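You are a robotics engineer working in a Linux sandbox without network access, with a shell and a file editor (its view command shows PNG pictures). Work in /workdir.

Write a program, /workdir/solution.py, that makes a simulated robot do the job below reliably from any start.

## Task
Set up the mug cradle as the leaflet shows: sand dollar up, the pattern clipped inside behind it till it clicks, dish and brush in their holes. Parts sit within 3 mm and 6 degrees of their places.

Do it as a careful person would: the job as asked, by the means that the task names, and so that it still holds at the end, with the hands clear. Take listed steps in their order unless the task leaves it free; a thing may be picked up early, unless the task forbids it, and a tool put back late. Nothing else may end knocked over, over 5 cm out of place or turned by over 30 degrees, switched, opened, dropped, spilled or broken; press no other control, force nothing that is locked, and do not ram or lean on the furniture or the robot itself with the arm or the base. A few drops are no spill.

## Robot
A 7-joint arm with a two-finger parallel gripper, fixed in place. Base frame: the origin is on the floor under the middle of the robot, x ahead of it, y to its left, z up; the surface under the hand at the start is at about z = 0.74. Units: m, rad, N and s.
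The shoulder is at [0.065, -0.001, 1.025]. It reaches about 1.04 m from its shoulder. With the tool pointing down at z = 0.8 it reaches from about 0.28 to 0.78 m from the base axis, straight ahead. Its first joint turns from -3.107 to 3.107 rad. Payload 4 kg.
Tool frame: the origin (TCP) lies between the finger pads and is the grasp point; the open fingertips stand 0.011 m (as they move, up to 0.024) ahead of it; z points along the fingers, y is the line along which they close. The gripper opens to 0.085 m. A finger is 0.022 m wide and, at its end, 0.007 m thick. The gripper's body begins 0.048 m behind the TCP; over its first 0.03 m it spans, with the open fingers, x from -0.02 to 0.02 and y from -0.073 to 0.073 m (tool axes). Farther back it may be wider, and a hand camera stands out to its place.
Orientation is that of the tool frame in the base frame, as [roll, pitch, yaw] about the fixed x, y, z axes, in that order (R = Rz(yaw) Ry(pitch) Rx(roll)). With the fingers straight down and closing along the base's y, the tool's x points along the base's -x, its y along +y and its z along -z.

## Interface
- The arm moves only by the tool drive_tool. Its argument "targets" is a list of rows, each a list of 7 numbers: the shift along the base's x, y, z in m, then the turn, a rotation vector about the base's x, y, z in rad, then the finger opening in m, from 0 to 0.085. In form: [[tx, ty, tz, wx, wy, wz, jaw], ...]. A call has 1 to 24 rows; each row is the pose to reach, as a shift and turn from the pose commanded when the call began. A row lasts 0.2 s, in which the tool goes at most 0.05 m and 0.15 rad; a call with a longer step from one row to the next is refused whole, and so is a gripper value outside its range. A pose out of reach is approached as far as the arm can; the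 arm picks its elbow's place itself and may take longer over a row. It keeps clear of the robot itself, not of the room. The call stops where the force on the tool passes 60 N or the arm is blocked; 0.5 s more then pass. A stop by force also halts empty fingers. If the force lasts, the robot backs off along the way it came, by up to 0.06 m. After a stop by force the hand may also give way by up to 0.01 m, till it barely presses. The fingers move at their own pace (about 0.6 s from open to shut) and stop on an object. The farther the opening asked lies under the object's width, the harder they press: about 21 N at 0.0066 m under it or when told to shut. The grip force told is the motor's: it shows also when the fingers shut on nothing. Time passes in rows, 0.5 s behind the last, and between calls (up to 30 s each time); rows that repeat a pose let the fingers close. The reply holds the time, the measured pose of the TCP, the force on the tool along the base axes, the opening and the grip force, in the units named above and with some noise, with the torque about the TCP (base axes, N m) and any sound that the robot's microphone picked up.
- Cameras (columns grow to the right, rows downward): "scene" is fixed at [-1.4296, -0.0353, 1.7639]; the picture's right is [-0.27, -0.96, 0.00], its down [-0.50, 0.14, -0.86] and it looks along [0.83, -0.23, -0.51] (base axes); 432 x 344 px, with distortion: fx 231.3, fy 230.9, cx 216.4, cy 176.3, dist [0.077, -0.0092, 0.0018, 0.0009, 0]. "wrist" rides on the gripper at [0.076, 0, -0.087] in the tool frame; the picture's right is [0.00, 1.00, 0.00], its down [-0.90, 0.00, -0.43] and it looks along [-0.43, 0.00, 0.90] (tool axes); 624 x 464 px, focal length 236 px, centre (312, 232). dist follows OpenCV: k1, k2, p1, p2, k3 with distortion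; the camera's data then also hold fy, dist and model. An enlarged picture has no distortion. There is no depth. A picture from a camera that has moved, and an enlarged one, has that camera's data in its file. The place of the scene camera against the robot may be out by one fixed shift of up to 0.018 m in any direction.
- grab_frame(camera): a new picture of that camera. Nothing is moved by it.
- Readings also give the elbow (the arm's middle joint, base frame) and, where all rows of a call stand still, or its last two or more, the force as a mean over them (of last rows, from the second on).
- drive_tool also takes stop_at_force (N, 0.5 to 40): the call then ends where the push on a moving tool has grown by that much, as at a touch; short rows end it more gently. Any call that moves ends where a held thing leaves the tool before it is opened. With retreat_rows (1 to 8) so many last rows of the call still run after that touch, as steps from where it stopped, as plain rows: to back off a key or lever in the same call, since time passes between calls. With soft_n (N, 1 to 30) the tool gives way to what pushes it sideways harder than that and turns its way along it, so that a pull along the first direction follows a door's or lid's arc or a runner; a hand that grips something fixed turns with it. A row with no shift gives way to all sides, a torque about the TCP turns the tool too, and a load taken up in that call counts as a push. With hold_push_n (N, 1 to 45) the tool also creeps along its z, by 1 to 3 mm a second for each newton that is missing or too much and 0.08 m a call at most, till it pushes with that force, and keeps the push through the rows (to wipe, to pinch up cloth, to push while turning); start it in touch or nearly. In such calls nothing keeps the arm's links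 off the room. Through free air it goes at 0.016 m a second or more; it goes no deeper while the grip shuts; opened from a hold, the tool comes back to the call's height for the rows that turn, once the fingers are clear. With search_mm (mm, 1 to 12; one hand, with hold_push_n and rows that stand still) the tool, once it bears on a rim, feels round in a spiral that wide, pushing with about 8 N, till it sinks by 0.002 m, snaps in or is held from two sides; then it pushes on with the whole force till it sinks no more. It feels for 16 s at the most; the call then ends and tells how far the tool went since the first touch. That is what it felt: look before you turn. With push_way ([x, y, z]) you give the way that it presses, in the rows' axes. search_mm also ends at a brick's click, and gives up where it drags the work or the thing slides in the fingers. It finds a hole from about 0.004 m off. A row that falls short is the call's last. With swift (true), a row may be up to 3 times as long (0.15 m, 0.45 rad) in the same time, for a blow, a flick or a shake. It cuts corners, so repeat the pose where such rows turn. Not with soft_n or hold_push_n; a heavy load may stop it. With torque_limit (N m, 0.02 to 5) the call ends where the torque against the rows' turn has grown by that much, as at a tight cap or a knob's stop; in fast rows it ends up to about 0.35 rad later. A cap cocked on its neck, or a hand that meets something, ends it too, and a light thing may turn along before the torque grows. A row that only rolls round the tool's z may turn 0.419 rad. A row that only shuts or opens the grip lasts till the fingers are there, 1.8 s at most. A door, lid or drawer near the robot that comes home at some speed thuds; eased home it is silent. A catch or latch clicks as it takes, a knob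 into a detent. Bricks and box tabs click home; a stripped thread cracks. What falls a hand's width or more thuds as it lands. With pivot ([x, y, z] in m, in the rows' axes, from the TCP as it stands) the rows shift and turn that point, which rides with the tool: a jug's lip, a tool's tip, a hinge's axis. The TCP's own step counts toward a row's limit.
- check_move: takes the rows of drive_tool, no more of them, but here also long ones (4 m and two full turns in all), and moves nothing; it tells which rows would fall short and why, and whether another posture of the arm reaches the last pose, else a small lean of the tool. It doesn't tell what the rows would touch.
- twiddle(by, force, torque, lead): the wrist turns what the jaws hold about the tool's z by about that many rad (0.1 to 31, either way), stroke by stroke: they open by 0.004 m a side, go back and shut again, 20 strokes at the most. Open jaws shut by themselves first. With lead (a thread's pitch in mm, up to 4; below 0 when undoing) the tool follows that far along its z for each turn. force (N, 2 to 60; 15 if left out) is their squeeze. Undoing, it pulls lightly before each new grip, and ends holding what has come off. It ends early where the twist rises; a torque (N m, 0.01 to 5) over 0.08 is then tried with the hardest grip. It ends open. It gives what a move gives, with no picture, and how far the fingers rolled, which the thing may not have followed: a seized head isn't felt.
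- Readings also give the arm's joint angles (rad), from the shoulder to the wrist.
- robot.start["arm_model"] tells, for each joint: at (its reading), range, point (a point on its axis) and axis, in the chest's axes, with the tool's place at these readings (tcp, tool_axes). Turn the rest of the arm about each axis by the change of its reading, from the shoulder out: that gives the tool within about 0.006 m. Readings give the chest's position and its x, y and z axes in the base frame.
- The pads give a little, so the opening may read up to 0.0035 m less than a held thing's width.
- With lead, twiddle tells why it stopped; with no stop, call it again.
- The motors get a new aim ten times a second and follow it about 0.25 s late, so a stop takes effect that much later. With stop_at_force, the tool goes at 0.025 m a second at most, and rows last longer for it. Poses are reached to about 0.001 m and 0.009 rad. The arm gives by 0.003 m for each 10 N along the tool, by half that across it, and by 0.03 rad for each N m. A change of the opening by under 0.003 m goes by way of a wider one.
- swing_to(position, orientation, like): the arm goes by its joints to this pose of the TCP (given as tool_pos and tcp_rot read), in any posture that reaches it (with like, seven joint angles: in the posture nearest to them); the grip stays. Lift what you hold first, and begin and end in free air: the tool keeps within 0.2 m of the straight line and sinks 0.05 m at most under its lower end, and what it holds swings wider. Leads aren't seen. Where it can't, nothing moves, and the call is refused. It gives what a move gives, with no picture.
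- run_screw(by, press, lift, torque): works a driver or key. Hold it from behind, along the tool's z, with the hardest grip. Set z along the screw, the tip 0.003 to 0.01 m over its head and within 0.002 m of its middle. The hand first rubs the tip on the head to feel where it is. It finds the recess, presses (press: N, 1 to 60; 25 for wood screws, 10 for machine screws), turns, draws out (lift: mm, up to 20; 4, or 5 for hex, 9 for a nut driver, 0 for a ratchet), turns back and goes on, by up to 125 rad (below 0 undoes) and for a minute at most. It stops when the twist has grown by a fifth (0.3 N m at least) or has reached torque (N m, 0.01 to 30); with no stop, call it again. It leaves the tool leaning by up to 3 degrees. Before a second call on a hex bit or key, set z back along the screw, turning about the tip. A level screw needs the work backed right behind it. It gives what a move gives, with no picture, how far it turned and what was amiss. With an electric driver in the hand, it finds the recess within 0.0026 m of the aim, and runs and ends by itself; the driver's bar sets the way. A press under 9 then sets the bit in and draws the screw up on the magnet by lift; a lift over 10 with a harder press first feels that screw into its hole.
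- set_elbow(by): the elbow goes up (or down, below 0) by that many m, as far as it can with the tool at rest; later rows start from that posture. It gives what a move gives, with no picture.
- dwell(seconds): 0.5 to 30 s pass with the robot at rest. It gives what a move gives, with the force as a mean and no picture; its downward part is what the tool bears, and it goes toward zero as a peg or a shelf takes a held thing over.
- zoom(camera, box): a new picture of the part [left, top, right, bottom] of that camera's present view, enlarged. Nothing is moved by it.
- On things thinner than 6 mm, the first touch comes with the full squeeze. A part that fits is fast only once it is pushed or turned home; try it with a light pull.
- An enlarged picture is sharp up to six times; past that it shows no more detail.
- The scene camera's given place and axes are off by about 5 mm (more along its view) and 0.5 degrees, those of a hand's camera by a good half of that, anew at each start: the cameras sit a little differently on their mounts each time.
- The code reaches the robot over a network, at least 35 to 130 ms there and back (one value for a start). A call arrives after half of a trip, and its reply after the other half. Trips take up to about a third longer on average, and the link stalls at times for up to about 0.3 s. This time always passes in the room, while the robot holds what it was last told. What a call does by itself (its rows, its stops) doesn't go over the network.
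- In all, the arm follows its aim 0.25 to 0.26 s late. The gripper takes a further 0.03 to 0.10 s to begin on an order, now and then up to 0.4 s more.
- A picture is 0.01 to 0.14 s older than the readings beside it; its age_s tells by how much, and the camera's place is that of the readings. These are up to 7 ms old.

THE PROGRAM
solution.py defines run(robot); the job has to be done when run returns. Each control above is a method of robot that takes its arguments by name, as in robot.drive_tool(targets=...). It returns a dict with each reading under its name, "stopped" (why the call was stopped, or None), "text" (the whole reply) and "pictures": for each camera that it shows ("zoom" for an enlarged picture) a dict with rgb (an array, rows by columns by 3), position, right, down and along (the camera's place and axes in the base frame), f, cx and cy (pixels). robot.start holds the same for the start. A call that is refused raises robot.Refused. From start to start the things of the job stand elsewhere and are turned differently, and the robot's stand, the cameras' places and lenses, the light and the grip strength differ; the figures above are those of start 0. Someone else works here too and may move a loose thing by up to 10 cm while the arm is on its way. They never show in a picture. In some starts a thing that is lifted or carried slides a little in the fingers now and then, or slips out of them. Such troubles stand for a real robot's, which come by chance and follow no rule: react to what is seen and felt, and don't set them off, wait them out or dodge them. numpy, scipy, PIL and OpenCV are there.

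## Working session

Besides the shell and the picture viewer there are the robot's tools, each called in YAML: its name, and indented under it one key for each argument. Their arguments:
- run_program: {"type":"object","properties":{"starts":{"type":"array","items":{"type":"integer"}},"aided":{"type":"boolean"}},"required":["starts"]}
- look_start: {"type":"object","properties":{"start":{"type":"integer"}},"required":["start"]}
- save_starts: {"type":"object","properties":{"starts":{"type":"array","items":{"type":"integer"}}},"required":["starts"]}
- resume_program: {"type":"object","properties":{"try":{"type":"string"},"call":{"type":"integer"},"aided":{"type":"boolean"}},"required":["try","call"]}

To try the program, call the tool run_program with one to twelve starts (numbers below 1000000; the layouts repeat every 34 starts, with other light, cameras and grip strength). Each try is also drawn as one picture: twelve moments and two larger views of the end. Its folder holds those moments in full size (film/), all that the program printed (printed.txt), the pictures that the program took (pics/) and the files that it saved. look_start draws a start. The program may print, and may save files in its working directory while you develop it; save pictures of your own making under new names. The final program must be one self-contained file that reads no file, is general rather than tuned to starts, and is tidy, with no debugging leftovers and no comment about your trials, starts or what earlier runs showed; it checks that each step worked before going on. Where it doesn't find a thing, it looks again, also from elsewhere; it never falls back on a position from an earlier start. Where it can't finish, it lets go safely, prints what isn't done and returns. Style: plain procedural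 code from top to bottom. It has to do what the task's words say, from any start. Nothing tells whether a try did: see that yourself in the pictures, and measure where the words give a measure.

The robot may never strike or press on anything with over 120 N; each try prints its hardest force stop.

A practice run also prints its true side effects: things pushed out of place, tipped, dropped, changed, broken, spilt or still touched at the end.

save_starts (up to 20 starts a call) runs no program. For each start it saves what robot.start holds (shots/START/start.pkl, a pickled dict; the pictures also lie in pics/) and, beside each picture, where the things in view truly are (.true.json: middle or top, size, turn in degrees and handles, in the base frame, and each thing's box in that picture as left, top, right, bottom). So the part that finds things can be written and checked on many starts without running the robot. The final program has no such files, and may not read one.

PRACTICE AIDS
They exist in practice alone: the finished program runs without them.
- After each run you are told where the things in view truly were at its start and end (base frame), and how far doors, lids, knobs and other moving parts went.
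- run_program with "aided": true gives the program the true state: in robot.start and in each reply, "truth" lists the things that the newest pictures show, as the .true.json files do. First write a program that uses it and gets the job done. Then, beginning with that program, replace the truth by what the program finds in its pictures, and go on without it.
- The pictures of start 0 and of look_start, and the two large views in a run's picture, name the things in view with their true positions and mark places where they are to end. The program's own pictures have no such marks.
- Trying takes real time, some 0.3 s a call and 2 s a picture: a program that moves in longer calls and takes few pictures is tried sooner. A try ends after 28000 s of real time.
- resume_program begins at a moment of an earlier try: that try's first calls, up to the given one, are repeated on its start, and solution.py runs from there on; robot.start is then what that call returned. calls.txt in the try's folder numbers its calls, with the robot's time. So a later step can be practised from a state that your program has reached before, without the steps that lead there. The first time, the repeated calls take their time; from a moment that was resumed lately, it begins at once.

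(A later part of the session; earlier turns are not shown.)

```bash
cd /workdir && ls && wc -l src/* && cat build.sh && cat src/10_geometry.py src/20_models.py src/30_arm.py
```

```text
build.sh
cal0.py
cal1.py
clip.pkl
clipfit.py
dev.py
e.py
ev.py
exp1.py
exp2.py
exp3.py
exp4.py
exp5.py
exp6.py
exp7.py
exp8.py
exp9.py
expa.py
expc.py
kin.py
lg.sh
lib0.py
meas.py
mkres.py
mont.py
pics
rec.py
res.py
runs
shots
show.py
solution.py
src
src_old
start0
sub.py
t.py
t2.py
t3.py
t4.py
truth.py
x.py
  105 src/10_geometry.py
   99 src/20_models.py
  157 src/30_arm.py
  146 src/40_camera.py
   77 src/50_base.py
  130 src/55_outline.py
   93 src/56_spot.py
  139 src/60_travel.py
  144 src/65_survey.py
  102 src/70_grips.py
  260 src/80_steps.py
 1452 total
#!/bin/bash
cd /workdir; cat src/[0-9]*.py "$@" rec.py > solution.py; python3 -c "import solution"
"""Sets up the glass painting cradle: saddles, pegs, mug, pattern clip, dish and brush.

Poses are 4 x 4 matrices in the robot's base frame; lengths are in metres.
"""
from functools import cache

import cv2
import numpy as np
from scipy.ndimage import gaussian_filter1d
from scipy.spatial import ConvexHull
from scipy.spatial.transform import Rotation

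MM = 0.001
DEG = np.pi / 180
X, Y, Z = np.eye(3)
TABLE = 0.74
WIDE = 0.085
MAST = np.array([[(-0.075, 0.145, 0.7), (-0.025, 0.195, 1.6)], [(-0.06, 0.07, 1.49), (0.05, 0.27, 1.62)]])

state = {}


class Trouble(Exception):
    """A step did not work out."""


# ---------------------------------------------------------------- geometry

def unit(v):
    return v / (np.linalg.norm(v, axis=-1, keepdims=True) + 1e-12)


def ramp(value, low, high):
    return np.clip((value - low) / (high - low), 0, 1)


def shift(v):
    pose = np.eye(4)
    pose[:3, 3] = v
    return pose


def turn(rotvec):
    pose = np.eye(4)
    pose[:3, :3] = cv2.Rodrigues(np.asarray(rotvec, float))[0]
    return pose


def rotvec_of(pose):
    return Rotation.from_matrix(pose[:3, :3]).as_rotvec()


def frame(origin, z, x):
    """The pose at origin with the given z axis and its x axis as near to x as can be."""
    z = unit(np.asarray(z, float))
    x = unit(x - z * (x @ z))
    pose = shift(origin)
    pose[:3, :3] = np.column_stack([x, np.cross(z, x), z])
    return pose


def inverse(pose):
    return np.linalg.inv(pose)


def apply(pose, points):
    return np.asarray(points) @ pose[:3, :3].T + pose[:3, 3]


def heading(angle):
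    return np.stack([np.cos(angle), np.sin(angle), np.zeros_like(angle)], -1)


def bearing(v):
    return np.arctan2(v[1], v[0])


def angle_between(a, b):
    return np.arccos(np.clip(unit(a) @ unit(b), -1, 1))


def gap(a, b):
    """Distance and angle between two poses."""
    return np.linalg.norm(a[:3, 3] - b[:3, 3]), np.linalg.norm(rotvec_of(inverse(a) @ b))


def ring(radius, z, count=36):
    return heading(np.arange(count) * 2 * np.pi / count) * radius + Z * z


def box(xs, ys, zs):
    return np.array([[x, y, z] for x in xs for y in ys for z in zs], float)


def box_distances(boxes, points):
    """For each box, given by its low and high corner, the distance to the nearest of the points."""
    outside = np.maximum(np.maximum(boxes[:, None, 0] - points, points - boxes[:, None, 1]), 0)
    return np.sqrt(np.min(np.sum(outside ** 2, 2), 1))


def lathe(profile):
    """The points of a round convex body from (radius, height) pairs in mm."""
    return np.vstack([ring(r, z) for r, z in profile]) * MM


# ---------------------------------------------------------------- the kit

KINDS = {"rear saddle": "saddle", "front saddle": "saddle", "foot peg": "peg", "handle peg": "peg",
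         "mug": "mug", "clip": "clip", "dish": "dish", "brush": "brush", "clip stand": "stand"}
STEPS = list(KINDS)[:-1]

# The cradle's frame lies in the middle of the base's top face; the mug's mouth faces +x.
BASE_HALF = np.array([134.6, 104.6]) * MM
BASE_THICK = 20 * MM
BOARD_THICK = 18 * MM
STAND_HEIGHT = 98.3 * MM
WOOD = np.array([213, 165, 112])
HOLE_DEPTH = 10 * MM
SLOT_HALF = np.array([6.7, 60.6]) * MM
HOLES = {name: np.array([x, y, 0]) * MM for name, x, y in (
    ("rear saddle", -52, -12), ("front saddle", -0.1, -12), ("foot peg", -92, -12),
    ("handle peg", -17.6, 77.5), ("dish", 87.8, -49.9), ("brush", 97.8, 60))}
BORES = {"peg": 8.6 * MM, "dish": 25.7 * MM, "brush": 6.8 * MM}

# The mug's frame lies in its foot, with x to the handle and y to the sand dollar.
RIM_RADIUS = 54.4 * MM
MUG_HEIGHT = 94.3 * MM
TAPER = 5 * DEG
HANDLE = np.array([[x, 0, z] for x, z in ((57, 80), (65, 83), (75, 84), (84, 78), (90, 67), (89.5, 55),
                                          (85, 44), (77, 35), (67, 29), (55, 25))]) * MM
# Half outlines of the sand dollar and the pattern card: the way round the wall, and the depth under the rim.
EMBLEM = np.array([(0, 58), (7, 55.3), (14, 50), (20, 42.5), (21.2, 38), (20.5, 29), (17.5, 22), (14, 16.5)]) * MM
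CARD = np.array([(0, 61.5), (26.5, 61.5), (29.4, 3.6), (9, 3.6)]) * MM

# The clip's frame lies under its block, with y to the card's hollow side; this is its place on the mug.
CLIP_SEAT = shift([0, RIM_RADIUS, MUG_HEIGHT]) @ turn(Z * np.pi)
# It goes on a little high and tipped, so that its card guides the rim in between its legs.
CLIP_ENTRY = shift(-Y * 2.2 * MM) @ turn(X * 3 * DEG)
SEATS = {name: shift(middle - Z * HOLE_DEPTH) for name, middle in HOLES.items()}
SEATS["mug"] = frame(np.array([-82.7, -12, 72.4]) * MM, [np.cos(7 * DEG), 0, np.sin(7 * DEG)], Y)
SEATS["clip"] = SEATS["mug"] @ CLIP_SEAT

# Each shape is a list of convex pieces, with z up as the part stands on its board.
HORN = np.array([[x, y, z] for x in (-5.9, 5.9)
                 for y, z in ((0, 0), (59.7, 0), (59.7, 66.5), (52.1, 66.5), (0, 14.3))]) * MM
BLOCK = np.vstack([(np.array([6, 5.4, 7]) + 2 * unit(box((0, 1), (0, 1), (0, 1))[1:])) * corner + Z * 9
                   for corner in box((-1, 1), (-1, 1), (-1, 1))]) * MM
SHAPES = {
    "saddle": [HORN, HORN * [1, -1, 1]],
    "peg": [lathe([(6.3, 0), (7.9, 1.6), (7.9, 81), (6.3, 82.6)])],
    "mug": [lathe([(30, 0), (44, 9), (49.5, 22), (56, 94.3)]), np.vstack([HANDLE + Y * 5 * MM, HANDLE - Y * 5 * MM])],
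    "clip": [BLOCK, box((-7.5, 7.5), (-5.5, -3.3), (1, -9.3)) * MM],
    "dish": [lathe([(25, 0), (25, 24)])],
    "brush": [lathe([(6, 0), (6, 85), (5.5, 102)]), lathe([(4, 124), (4.7, 133), (3.6, 142), (0.6, 150)])],
    "stand": [box((-12, 12), (-2, 2), (0, -80)) * MM],
}
# These pieces take up room but are not of the part's colour.
TRIMS = {"clip": [np.vstack([box((-28, 28), (11, 16), (-4, -62)), box((-8, 8), (3,), (-4, -62))]) * MM],
         "brush": [lathe([(5.4, 102), (4.4, 124)])]}
WIDTHS = {"saddle": 12 * MM, "peg": 16 * MM, "mug": 6 * MM, "clip": 16 * MM, "dish": 50 * MM, "brush": 12 * MM}
OPENINGS = {"saddle": 0.036, "peg": 0.045, "mug": 0.025, "clip": 0.04, "dish": 0.072, "brush": 0.045}
# How many turns about its z leave a part looking the same.
SYMMETRY = {"saddle": 2, "peg": 18, "mug": 1, "clip": 1, "dish": 18, "brush": 18}
# How a loose part may rest: the height of its frame over the table, and its tilt about x.
RESTS = {kind: [shift(Z * height * MM) @ turn(X * tilt * DEG) for height, tilt in rests] for kind, rests in {
    "saddle": [(6, 0), (18, 0)], "peg": [(6, 0), (18, 0)], "brush": [(6, 0), (18, 0)], "mug": [(18, 0), (0, 0)],
    "dish": [(18, 0), (10, 0), (0, 0)], "clip": [(98.2, -5.7), (79.4, 2), (61.4, 2)]}.items()}


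def body(kind):
    return SHAPES[kind] + TRIMS.get(kind, [])


def depth_outside(pieces, points):
    """How far points lie outside a shape; below zero inside it."""
    planes = [ConvexHull(piece).equations for piece in pieces]
    return np.min([(points @ p[:, :3].T + p[:, 3]).max(1) for p in planes], 0)


def lattice(pieces, spacing, margin):
    """Evenly spaced points through the box round a shape."""
    low, high = np.vstack(pieces).min(0) - margin, np.vstack(pieces).max(0) + margin
    return box(*[np.linspace(a, b, int((b - a) / spacing) + 2) for a, b in zip(low, high)])


@cache
def surface_points(kind):
    """Points spread over a part, to keep the arm clear of it."""
    points = lattice(body(kind), 9 * MM, 0)
    return np.vstack([points[abs(depth_outside(body(kind), points) + 2 * MM) < 2.5 * MM]]
                     + [piece[::3] if len(piece) > 30 else piece for piece in body(kind)])


def wall_edges(half, radius):
    """Points round a figure on a wall with that radius at the rim, directions out of it, and the wall's normals."""
    length = np.r_[0, np.cumsum(np.linalg.norm(np.diff(half, axis=0), axis=1))]
    half = np.column_stack([np.interp(np.arange(0.7 * MM, length[-1], 1.5 * MM), length, column) for column in half.T])
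    way, depth = np.vstack([half[::-1] * [-1, 1], half]).T
    radius = radius - depth * TAPER
    facing = heading(np.pi / 2 - way / radius)
    points = facing * radius[:, None] + Z * (MUG_HEIGHT - depth[:, None])
    return points, unit(np.cross(facing, np.gradient(points, axis=0))), facing


# ---------------------------------------------------------------- the arm

def forward(joints):
    """The tool's pose, and a point on each joint's axis with that axis."""
    model = state["arm"]
    chain, points, axes = state["chest"], [], []
    for point, axis, angle in zip(model["point"], model["axis"], joints - model["at"]):
        points.append(apply(chain, point))
        axes.append(chain[:3, :3] @ axis)
        link = turn(axis * angle)
        link[:3, 3] = point - link[:3, :3] @ point
        chain = chain @ link
    return chain @ model["tool"], np.array(points), np.array(axes)


def solve_joints(pose, seed):
    """Joint angles near the seed that reach the pose, or None."""
    low, high = state["arm"]["range"].T
    weight = np.array([1, 1, 0.4, 1, 1, 1, 1])
    joints = np.array(seed, float)
    for _ in range(40):
        tool, points, axes = forward(joints)
        error = np.r_[pose[:3, 3] - tool[:3, 3], 0.3 * rotvec_of(pose @ inverse(tool))]
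        if np.linalg.norm(error) < 0.3 * MM:
            return joints
        jacobian = np.vstack([np.cross(axes, tool[:3, 3] - points).T, 0.3 * axes.T]) * weight
        step = weight * (jacobian.T @ np.linalg.solve(jacobian @ jacobian.T + 1e-4 * np.eye(6), error))
        joints = np.clip(joints + step * min(1, 0.5 / abs(step).max()), low + 0.08, high - 0.08)
    return None


def strain(joints):
    """How near a posture is to the joints' ends, a low elbow, a straight wrist or the robot's own mast."""
    low, high = state["arm"]["range"].T
    points = forward(joints)[1]
    room = box_distances(MAST, np.vstack([points[2], np.linspace(points[3], points[5], 5), points[6]])).min()
    return (np.sum(((2 * joints - low - high) / (high - low)) ** 8) + joints[2] ** 2 + np.exp(-(joints[5] / 0.3) ** 2)
            + (max(0.1 - room, 0) / 0.035) ** 2)


def postures(pose):
    """The elbow-up postures that reach a pose, the easiest first."""
    wrist = pose[:3, 3] - 0.31 * pose[:3, 2] - state["shoulder"]
    bend = np.arccos(np.clip((wrist @ wrist - 0.421 ** 2 - 0.314 ** 2) / (2 * 0.421 * 0.314), -0.8, 0.98))
    lean = angle_between(wrist, Z) - np.arctan2(0.314 * np.sin(bend), 0.421 + 0.314 * np.cos(bend))
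    seed = np.array([bearing(wrist), lean, 0, bend, 0, 0, 0])
    tool, _, axes = forward(seed)
    local = frame(np.zeros(3), axes[4], np.cross(axes[5], axes[4]))
    a, b, c = Rotation.from_matrix((inverse(local) @ pose @ inverse(tool) @ local)[:3, :3]).as_euler("ZYZ")
    c *= np.sign(axes[4] @ axes[6])
    found = []
    for angles in ([a, b, c], [a + np.pi, -b, c + np.pi]):
        seed[4:] = (np.array(angles) + np.pi) % (2 * np.pi) - np.pi
        joints = solve_joints(pose, seed)
        if joints is not None:
            found.append(joints)
    return sorted(found, key=strain)


def eased(tool):
    """The pose, leaned about its TCP as far as is needed to keep the elbow bent."""
    axis = unit(np.cross(Z, tool[:3, :3].T @ (tool[:3, 3] - state["shoulder"])))
    for _ in range(25):
        if np.linalg.norm(apply(tool, -0.31 * Z) - state["shoulder"]) > 0.724:
            tool = tool @ turn(axis * DEG)
    return tool


def note(reply):
    """Keeps the readings of a reply."""
    tool = shift(reply["tool_pos"])
    tool[:3, :3] = Rotation.from_euler("xyz", reply["tcp_rot"]).as_matrix()
    state.update(tool=tool, joints=np.array(reply["joint angles"]), opening=reply["opening"],
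                 force=np.array(reply["contact_force"]))
    return reply


def check_hold(reply):
    name = state["held"]
    if name and (reply["opening"] < WIDTHS[KINDS[name]] * 0.5 or "left the tool" in reply["text"]):
        state["seen"][name] = state["tool"] @ state["grip"]
        state["lost"].add(name)
        state.update(held=None, aim=state["tool"] if reply["stopped"] else state["aim"])
        raise Trouble(f"the {name} slipped out of the fingers")


def point_of_stop(poses):
    """The commanded pose after a stop: on the line of the rows, as far along as the tool got."""
    fine = [pose for a, b in zip(poses, poses[1:]) for pose in line(a, b, 0.5 * MM)]
    nearest = min(fine, key=lambda pose: gap(pose, state["tool"]) @ np.array([1, 0.1]))
    return nearest if gap(nearest, state["tool"]) @ np.array([1, 0.1]) < 4 * MM else state["tool"]


def drive(robot, poses, **options):
    """Drives the tool through the poses, one to a row; ends early where a call is stopped."""
    for first in range(0, len(poses), 24):
        part, aim = poses[first:first + 24], state["aim"]
        rows = [np.r_[p[:3, 3] - aim[:3, 3], rotvec_of(p @ inverse(aim)), state["jaw"]].tolist() for p in part]
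        reply = note(robot.drive_tool(targets=rows, **options))
        astray = reply["stopped"] or "out of reach" in reply["text"]
        state["aim"] = point_of_stop([aim] + part) if astray else part[-1]
        check_hold(reply)
        if astray:
            break
    return reply


def line(start, end, step=0.04):
    """Poses along the straight way from start to end."""
    distance, angle = gap(start, end)
    count = max(1, int(np.ceil(max(distance / step, angle / 0.13))))
    twist = rotvec_of(inverse(start) @ end)
    return [shift((end[:3, 3] - start[:3, 3]) * k) @ start @ turn(twist * k) for k in np.arange(1, count + 1) / count]


def move(robot, pose, step=0.04, **options):
    return drive(robot, line(state["aim"], pose, step), **options)


def arrive(robot, pose, step=0.02):
    """Moves in free air and lets the arm come to rest."""
    return drive(robot, line(state["aim"], pose, step) + [pose] * 2)


def feel(robot, pose, force=5, step=0.005):
    """Moves until the pose is reached or something is touched; tells whether it was."""
    return bool(move(robot, pose, step, stop_at_force=force)["stopped"])


def true_aim(pose):
    """The pose to ask for so that the tool, with the error that it has now, reaches one close by."""
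    return state["aim"] @ inverse(state["tool"]) @ pose


def set_jaw(robot, opening, rows=2):
    state["jaw"] = opening
    return drive(robot, [state["aim"]] * rows)


def begin(robot):
    start = robot.start
    model = {key: np.array(start["arm_model"][key], float) for key in ("at", "range", "point", "axis", "tcp", "tool_axes")}
    model["axis"] = unit(model["axis"])
    model["tool"] = frame(model["tcp"], model["tool_axes"][2], model["tool_axes"][0])
    axes = np.array(start["chest axes"], float)
    state.clear()
    state.update(arm=model, chest=frame(start["chest position"], axes[2], axes[0]), jaw=WIDE, table=TABLE,
                 seen={}, lost=set(STEPS), held=None, clicked=False)
    state["shoulder"] = apply(state["chest"], [*model["point"][0, :2], model["point"][1, 2]])
    note(start)
    state["aim"] = state["tool"]
    picture = start["pictures"].get("wrist") or robot.grab_frame(camera="wrist")["pictures"]["wrist"]
    state["lens"] = {"f": picture["f"], "centre": np.array([picture["cx"], picture["cy"]]),
                     "size": np.array(picture["rgb"].shape[1::-1])}
    state["eye"] = inverse(state["tool"]) @ frame(picture["position"], picture["along"], np.array(picture["right"]))
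```

```bash
cd /workdir && cat src/40_camera.py src/50_base.py src/55_outline.py
```

```text
# ---------------------------------------------------------------- the hand camera

def project(view, points, eye=None):
    """Where points of the base frame lie in a picture."""
    local = apply(inverse(view["tool"] @ (state["eye"] if eye is None else eye)), points)
    return view["f"] * local[..., :2] / np.maximum(local[..., 2:], 0.005) + view["centre"]


def on_level(view, pixels, height):
    """Where the rays through the pixels meet a level plane."""
    camera = view["tool"] @ state["eye"]
    flat = (np.asarray(pixels, float) - view["centre"]) / view["f"]
    rays = flat @ camera[:3, :2].T + camera[:3, 2]
    return camera[:3, 3] + rays * (height - camera[2, 3]) / np.minimum(rays[..., 2:], -1e-3)


def sample(image, pixels):
    pixels = pixels.astype(np.float32)
    return cv2.remap(image, pixels[..., 0], pixels[..., 1], cv2.INTER_LINEAR)


def silhouette(view, pieces, pose):
    """The mask that convex pieces cover in a picture."""
    mask = np.zeros(view["rgb"].shape[:2], np.uint8)
    for piece in pieces:
        pixels = np.clip(project(view, apply(pose, piece)), -1e4, 1e4)
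        cv2.fillConvexPoly(mask, cv2.convexHull(np.round(pixels * 8).astype(np.int32)), 1, shift=3)
    return mask


def fingertip(opening):
    """How far the fingertips stand ahead of the TCP."""
    return -0.033 + np.sqrt(0.057 ** 2 - (opening / 2 - 0.006) ** 2)


def hand_pieces(opening):
    """The pieces of the gripper that show in its own pictures."""
    half, tip = opening / 2, fingertip(opening)
    finger = [box((-0.0115, 0.0115), (half - 0.001, half + 0.007), (tip - 0.04, tip - 0.0022)),
              box((-0.0115, 0.0115), (half, half + 0.0125), (tip - 0.04, tip - 0.011)),
              np.vstack([box((-0.016, 0.016), (half, half + 0.03), (tip - 0.04,)),
                         box((-0.021, 0.021), (half - 0.003, half + 0.034), (tip - 0.052,)),
                         box((-0.021, 0.021), (0.005, 0.075), (-0.085,))])]
    return finger + [piece * [1, -1, 1] for piece in finger] + [box((-0.03, 0.03), (-0.035, 0.035), (-0.09, -0.06))]


def make_view(picture, tool, opening):
    view = {"rgb": cv2.GaussianBlur(picture["rgb"].astype(np.float32), (0, 0), 0.7), "tool": tool,
            "f": picture["f"], "centre": np.array([picture["cx"], picture["cy"]]) - 0.5}
    view["free"] = 1 - silhouette(view, hand_pieces(opening), tool).astype(np.float32)
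    return view


def snap(robot, points=None):
    """Takes a picture with the hand camera, enlarged round the points if any are given."""
    if points is None:
        picture = robot.grab_frame(camera="wrist")["pictures"]["wrist"]
    else:
        size = state["lens"]["size"]
        pixels = np.clip(project({**state["lens"], "tool": state["tool"]}, points), 0, size)
        half = size / 2 * np.clip(np.max((np.ptp(pixels, axis=0) + 12) / size), 0.2, 1)
        middle = np.clip((pixels.min(0) + pixels.max(0)) / 2, half, size - half)
        window = [int(round(v)) for v in (*(middle - half), *(middle + half))]
        picture = robot.zoom(camera="wrist", box=window)["pictures"]["zoom"]
    return make_view(picture, state["tool"], state["opening"])


def uncovered(view, skip=()):
    """The view with all known things masked out, but for the named ones."""
    poses = {**state["seen"], **({state["held"]: view["tool"] @ state["grip"]} if state["held"] else {})}
    hidden = np.zeros(view["free"].shape, np.uint8)
    for name, pose in poses.items():
        if name not in skip and name not in state["lost"] and apply(inverse(view["tool"] @ state["eye"]), pose[:3, 3])[2] > 0.04:
            hidden |= silhouette(view, body(KINDS[name]), pose)
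    return {**view, "free": view["free"] * (1 - hidden)}


def image_normals(view, points, tangents, outward):
    """The pixels of edge points, and the edges' outward normals in the picture."""
    pixels = project(view, points)
    normals = unit(project(view, points + 1e-4 * tangents) - pixels)[:, ::-1] * [1, -1]
    side = np.sum(normals * (project(view, points + 1e-4 * outward) - pixels), 1)
    return pixels, normals * np.where(side < 0, -1, 1)[:, None]


def search_edges(view, points, pixels, normals, reach, response, least):
    """Looks along each normal for the peak of a response; gives the matches as a dict."""
    if not len(points):
        return {"view": view, "points": points, "normals": normals, "visible": 0, "pixels": pixels}
    offsets = np.arange(-reach - 4, reach + 4.01, 0.25)
    track = pixels[:, None] + offsets[None, :, None] * normals[:, None]
    score = response(track)[:, 16:-16]
    offsets = offsets[16:-16]
    peak = np.argmax(score * (1 - 0.4 * (offsets / reach) ** 2), 1)
    rows = np.arange(len(peak))
    for _ in range(4):
        peak = np.clip(peak, 1, len(offsets) - 2)
        around = score[rows[:, None], peak[:, None] + [-1, 0, 1]]
        summit, peak = peak, peak + np.argmax(around, 1) - 1
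    before, at, after = around.T
    found = offsets[summit] + 0.125 * (after - before) / np.maximum(2 * at - before - after, 1e-6)
    visible = sample(view["free"], track[:, 8:-8]).min(1) > 0.99
    good = visible & (at > least) & (summit == peak)
    return {"view": view, "points": points[good], "normals": normals[good], "visible": int(visible.sum()),
            "pixels": (pixels + found[:, None] * normals)[good]}


def match_edges(view, pose, edges, colour, reach):
    """Matches edges, given as points, directions in which a colour grows (or any changes), and their faces' normals."""
    points, outward, facing = edges
    outward, facing = outward @ pose[:3, :3].T, facing @ pose[:3, :3].T
    pixels, normals = image_normals(view, apply(pose, points), np.cross(outward, facing), outward)

    def growth(track):
        change = 4 * gaussian_filter1d(sample(view["rgb"], track), 1.6, axis=1, order=1)
        return np.linalg.norm(change, axis=2) if colour is None else change @ colour

    return search_edges(view, points, pixels, normals, reach, growth, 3)


def misfit(matches, pose, eye=None):
    """How far, in pixels, the model's edges lie from the matched ones."""
    return np.concatenate([np.sum((project(m["view"], apply(pose, m["points"]), eye) - m["pixels"]) * m["normals"], 1)
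                           for m in matches])


def robust_fit(residual, values, spread, scale):
    """Gauss-Newton with outlier weights; spread is how far each value may be expected from zero."""
    for _ in range(5):
        error = residual(values)
        jacobian = np.column_stack([(residual(values + 1e-5 * e) - error) / 1e-5 for e in np.eye(len(values))]) * spread
        weight = 0.25 / (scale ** 2 + error ** 2)
        normal = jacobian.T @ (jacobian * weight[:, None]) + np.eye(len(values))
        values = values - spread * np.linalg.solve(normal, jacobian.T @ (weight * error) + values / spread)
    return values


def nudge(values):
    return shift(values[:3]) @ turn(values[3:6])


def agreement(matches, pose, within=1.0):
    """The share of the visible model edges that were found where the pose puts them."""
    return np.sum(abs(misfit(matches, pose)) < within) / max(sum(m["visible"] for m in matches), 20)


# ---------------------------------------------------------------- finding the cradle base

def rectangle_edges(middle, half, spacing):
    points, normals = [], []
    for across, along, (a, b) in ((X, Y, half), (Y, X, half[::-1])):
        for side in (-1, 1):
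            for t in np.linspace(-b + 3 * MM, b - 3 * MM, max(5, int(2 * b / spacing))):
                points.append(middle + side * a * across + t * along)
                normals.append(side * across)
    return np.array(points), np.array(normals)


@cache
def base_edges():
    """The edges of the base's top face, with directions towards the bright wood."""
    points, normals = rectangle_edges(np.zeros(3), BASE_HALF, 8 * MM)
    edges = [(points, -normals)]
    for name, middle in HOLES.items():
        bore = BORES.get(KINDS[name])
        edges.append((middle + ring(bore, 0, 24), ring(1, 0, 24)) if bore else rectangle_edges(middle, SLOT_HALF, 5 * MM))
    return np.vstack([e[0] for e in edges]), np.vstack([e[1] for e in edges]), Z


def level_grid(middle, half, cell):
    steps = np.arange(-round(half / cell), round(half / cell) + 1) * cell
    return middle + steps[None, :, None] * X + steps[:, None, None] * Y


def woodiness(rgb):
    return ramp((rgb[..., 0] - rgb[..., 2]) / (rgb[..., 0] + 10), 0.15, 0.3)


def spot_base(view):
    """The likeliest pose of the base in a picture, and its score up to 1."""
    cell, half = 2.5 * MM, 72
    middle = on_level(view, [view["rgb"].shape[1] / 2, view["rgb"].shape[0] / 3], state["table"] + BASE_THICK)
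    ground = level_grid(middle, 0.55, cell)
    pixels = project(view, ground)
    rgb, free = sample(view["rgb"], pixels), sample(view["free"], pixels) > 0.99
    wood = woodiness(rgb) * free
    disc = cv2.getStructuringElement(cv2.MORPH_ELLIPSE, (11, 11))
    grey = rgb[..., :2].mean(2)
    closed = cv2.morphologyEx(grey, cv2.MORPH_CLOSE, disc)
    dark = np.clip((closed - grey) / (closed + 10), 0, 0.3) * cv2.morphologyEx(wood, cv2.MORPH_CLOSE, disc) * free
    x, y = np.meshgrid(*[np.arange(-half, half + 1) * cell] * 2)
    face = ((abs(x) < BASE_HALF[0]) & (abs(y) < BASE_HALF[1])).astype(np.float32)
    cuts = np.zeros_like(face)
    for name, (a, b, _) in HOLES.items():
        if KINDS[name] == "saddle":
            cuts += (abs(x - a) < SLOT_HALF[0]) & (abs(y - b) < SLOT_HALF[1])
        elif name != "dish":
            cuts += 3 * (np.hypot(x - a, y - b) < BORES[KINDS[name]])
    cuts = (cuts / cuts.sum() - face / face.sum()) / 0.3
    best = (-1, None)
    for degrees in range(0, 360, 4):
        spin = cv2.getRotationMatrix2D((half, half), -degrees, 1)
        score = (cv2.matchTemplate(dark, cv2.warpAffine(cuts, spin, cuts.shape), cv2.TM_CCORR)
                 * cv2.matchTemplate(wood, cv2.warpAffine(face / face.sum(), spin, cuts.shape), cv2.TM_CCORR))
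        _, top, _, (column, row) = cv2.minMaxLoc(score)
        if top > best[0]:
            best = (top, shift(ground[row + half, column + half]) @ turn(Z * degrees * DEG))
    return best[1], best[0]


def fit_base(views, pose, reaches=(6, 4, 2, 1.5), calibrate=False):
    """Refines the base's pose; with calibrate also its height and the camera's place on the hand."""
    spread = np.r_[0.02, 0.02, 0.1 * MM if calibrate else 1e-6, 1e-6, 1e-6, 0.1,
                   np.repeat([4 * MM, 0.01], 3) * (1 if calibrate else 1e-4)]
    values, eye = np.zeros(12), state["eye"]
    for reach in reaches:
        matches = [match_edges(view, pose @ nudge(values), base_edges(), [0.8, 0.4, -0.2], reach) for view in views]
        values = robust_fit(lambda v: misfit(matches, pose @ nudge(v), eye @ nudge(v[6:])), values, spread, reach / 5)
        if calibrate:
            state["eye"] = eye @ nudge(values[6:])
    return pose @ nudge(values), agreement(matches, pose @ nudge(values))


# ---------------------------------------------------------------- fitting parts to pictures

def likeness(kind, rgb):
    """How well colours suit a kind of part, from 0 to 1."""
    r, g, b = np.moveaxis(rgb * state["gain"] + 1, -1, 0)
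    if kind == "saddle":
        return ramp(r, 150, 115) * ramp((r - g) / r, 0.1, 0.2) * ramp((r - g) / r, 0.56, 0.48)
    if kind == "peg":
        return ramp((r - g) / r, 0.3, 0.42) * ramp(r - g, 35, 55) * ramp((g - b) / r, 0.3, 0.22)
    green = (g - r) / np.maximum(b - r, 1)
    if kind == "clip":
        return ramp((b - r) / b, 0.15, 0.35) * ramp(b - g, 3, 12) * ramp(green, 0.55, 0.45)
    handle = ramp((b - r) / b, 0.04 + r / 1500, 0.08 + r / 600) * ramp(b - g, -3, 4) * ramp(green, 0.32, 0.42)
    return np.maximum(handle, ramp((r - b) / r, 0.62, 0.74) * ramp((g - b) / r, 0.22, 0.3))


def outline(view, pieces, pose):
    """Points of a shape that lie on its outline in a picture, their pixels and outward normals."""
    hulls, points, normals, owner = [], [], [], []
    for number, piece in enumerate(pieces):
        pixels = np.clip(project(view, apply(pose, piece)), -3e3, 3e3).astype(np.float32)
        order = cv2.convexHull(pixels, returnPoints=False).ravel()
        order = np.r_[order, order[0]]
        sides = np.diff(pixels[order], axis=0)
        outward = unit(sides[:, ::-1] * [1, -1])
        length = np.r_[0, np.cumsum(np.linalg.norm(sides, axis=1))]
        place = np.interp(np.linspace(0, length[-1], 140, endpoint=False), length, np.arange(len(order)))
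        side, part = np.minimum(place.astype(int), len(sides) - 1), (place % 1)[:, None]
        points.append(piece[order[side]] * (1 - part) + piece[order[side + 1]] * part)
        normals.append(outward[side])
        owner.append(np.full(len(side), number))
        hulls.append((outward, np.sum(outward * pixels[order[:-1]], 1)))
    points, normals, owner = np.vstack(points), np.vstack(normals), np.concatenate(owner)
    pixels = project(view, apply(pose, points))
    keep = np.ones(len(points), bool)
    for number, (outward, offset) in enumerate(hulls):
        keep &= (owner == number) | (((pixels + 2 * normals) @ outward.T - offset).max(1) > 0)
    return points[keep], pixels[keep], normals[keep]


def match_outline(view, kind, pose, reach, floor):
    points, pixels, normals = outline(view, SHAPES[kind], pose)
    shown = apply(pose, points)[:, 2] > floor
    if kind == "brush":
        shown &= abs(points[:, 2] - 113 * MM) > 13 * MM
    if kind == "clip":
        shown &= (points[:, 2] > 12 * MM) | (towards_camera(view, pose, points)[:, 2] < 0.93)

    def colour_edge(track):
        rgb = sample(view["rgb"], track)
        like = likeness(kind, rgb)
        change = 4 * np.linalg.norm(gaussian_filter1d(rgb, 1.6, axis=1, order=1), axis=2)
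        gate = np.roll(like, 10, 1) * (1 - 0.8 * np.roll(like, -12, 1))
        return change * cv2.dilate(gate, np.ones((1, 7)))

    return search_edges(view, points[shown], pixels[shown], normals[shown], reach, colour_edge, 3)


def match_rim(view, pose, reach):
    """Matches the mug's rim, which shows as a thin dark line."""
    points, radial = ring(RIM_RADIUS, MUG_HEIGHT, 120), ring(1, 0, 120) @ pose[:3, :3].T
    pixels, normals = image_normals(view, apply(pose, points), np.cross(radial, pose[:3, 2]), radial)
    width = np.median(abs(np.sum((project(view, apply(pose, points) + 2.6 * MM * radial) - pixels) * normals, 1)))
    sigma = np.clip(width / 2.2, 0.8, 3) * 4

    def dark_line(track):
        return sigma ** 2 * gaussian_filter1d(np.log(sample(view["rgb"], track).mean(2) + 20), sigma, axis=1, order=2)

    shown = towards_camera(view, pose, points)[:, 2] > 0.3
    return search_edges(view, points[shown], pixels[shown], normals[shown], reach, dark_line, 0.04)


def towards_camera(view, pose, points):
    """Directions from points of a part to the camera, in the part's frame."""
    return unit((inverse(pose) @ view["tool"] @ state["eye"])[:3, 3] - points)


def match_emblem(view, pose, reach):
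    """Matches the white sand dollar on the mug."""
    points, outward, facing = wall_edges(EMBLEM, 56 * MM)
    shown = np.sum(towards_camera(view, pose, points) * facing, 1) > 0.3
    return match_edges(view, pose, (points[shown], outward[shown], facing[shown]), [-1, 0, 0], reach)


def match_card(view, pose, reach):
    """Matches the edges of the clip's card and of the black sand dollar on it."""
    view = {**view, "free": view["free"] * (1 - silhouette(view, SHAPES["clip"], pose))}
    back, matches = inverse(CLIP_SEAT), []
    for figure, colour in ((CARD, None), (EMBLEM, [1, 0, 0])):
        points, outward, facing = wall_edges(figure, 51.4 * MM)
        edges = apply(back, points), outward @ back[:3, :3].T, facing @ back[:3, :3].T
        matches.append(match_edges(view, pose, edges, colour, reach))
    return matches


def match_ferrule(view, pose, reach):
    """Matches the two ends of the brush's steel band."""
    points, facing = lathe([(5.4, 102), (4.2, 124)]), np.vstack([ring(1, 0)] * 2)
    shown = np.sum(towards_camera(view, pose, points) * facing, 1) > 0.4
    return match_edges(view, pose, (points[shown], Z * np.ones((shown.sum(), 1)), facing[shown]), [1, 0, -1], reach)


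def match_part(view, kind, pose, reach, floor):
    if kind == "mug" and state["clicked"]:
        block = match_outline(view, "clip", pose @ CLIP_SEAT, reach, floor)
        return [match_rim(view, pose, reach), {**block, "points": apply(CLIP_SEAT, block["points"])}]
    if kind == "mug":
        return [match_rim(view, pose, reach), match_emblem(view, pose, reach)]
    if kind == "dish":
        return [match_edges(view, pose, (ring(radius * MM, 24 * MM, 60), ring(side, 0, 60), Z), [0, 0, 1], reach)
                for radius, side in ((22.1, 1), (24.9, -1))]
    details = match_card(view, pose, reach) if kind == "clip" else [match_ferrule(view, pose, reach)] * (kind == "brush")
    return [match_outline(view, kind, pose, reach, floor)] + details


def fit_part(views, kind, pose, spread, pivot=None, reaches=(14, 8, 4, 2.5)):
    """Refines a part's pose and gives its agreement; spread is the leeway (mm, degrees) in the pivot's axes."""
    middle = pose @ shift(np.vstack(SHAPES[kind]).mean(0))
    pivot = middle if pivot is None else pivot
    local, values = inverse(pivot) @ pose, np.zeros(6)
    spread = np.array(spread) * np.repeat([MM, DEG], 3) + 1e-6
    floor = state["table"] + (BASE_THICK + MM) * (pose[2, 2] > 0.7)
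    grain = max(1, np.mean([0.3 * MM * view["f"] / gap(view["tool"] @ state["eye"], middle)[0] for view in views]))
    for reach in np.array(reaches) * grain:
        matches = [m for view in views for m in match_part(view, kind, pose, reach, floor)]
        values = robust_fit(lambda v: misfit(matches, pivot @ nudge(v) @ local), values, spread, reach / 4)
        pose = pivot @ nudge(values) @ local
    return pose, agreement(matches, pose, 1.5 * grain)
```

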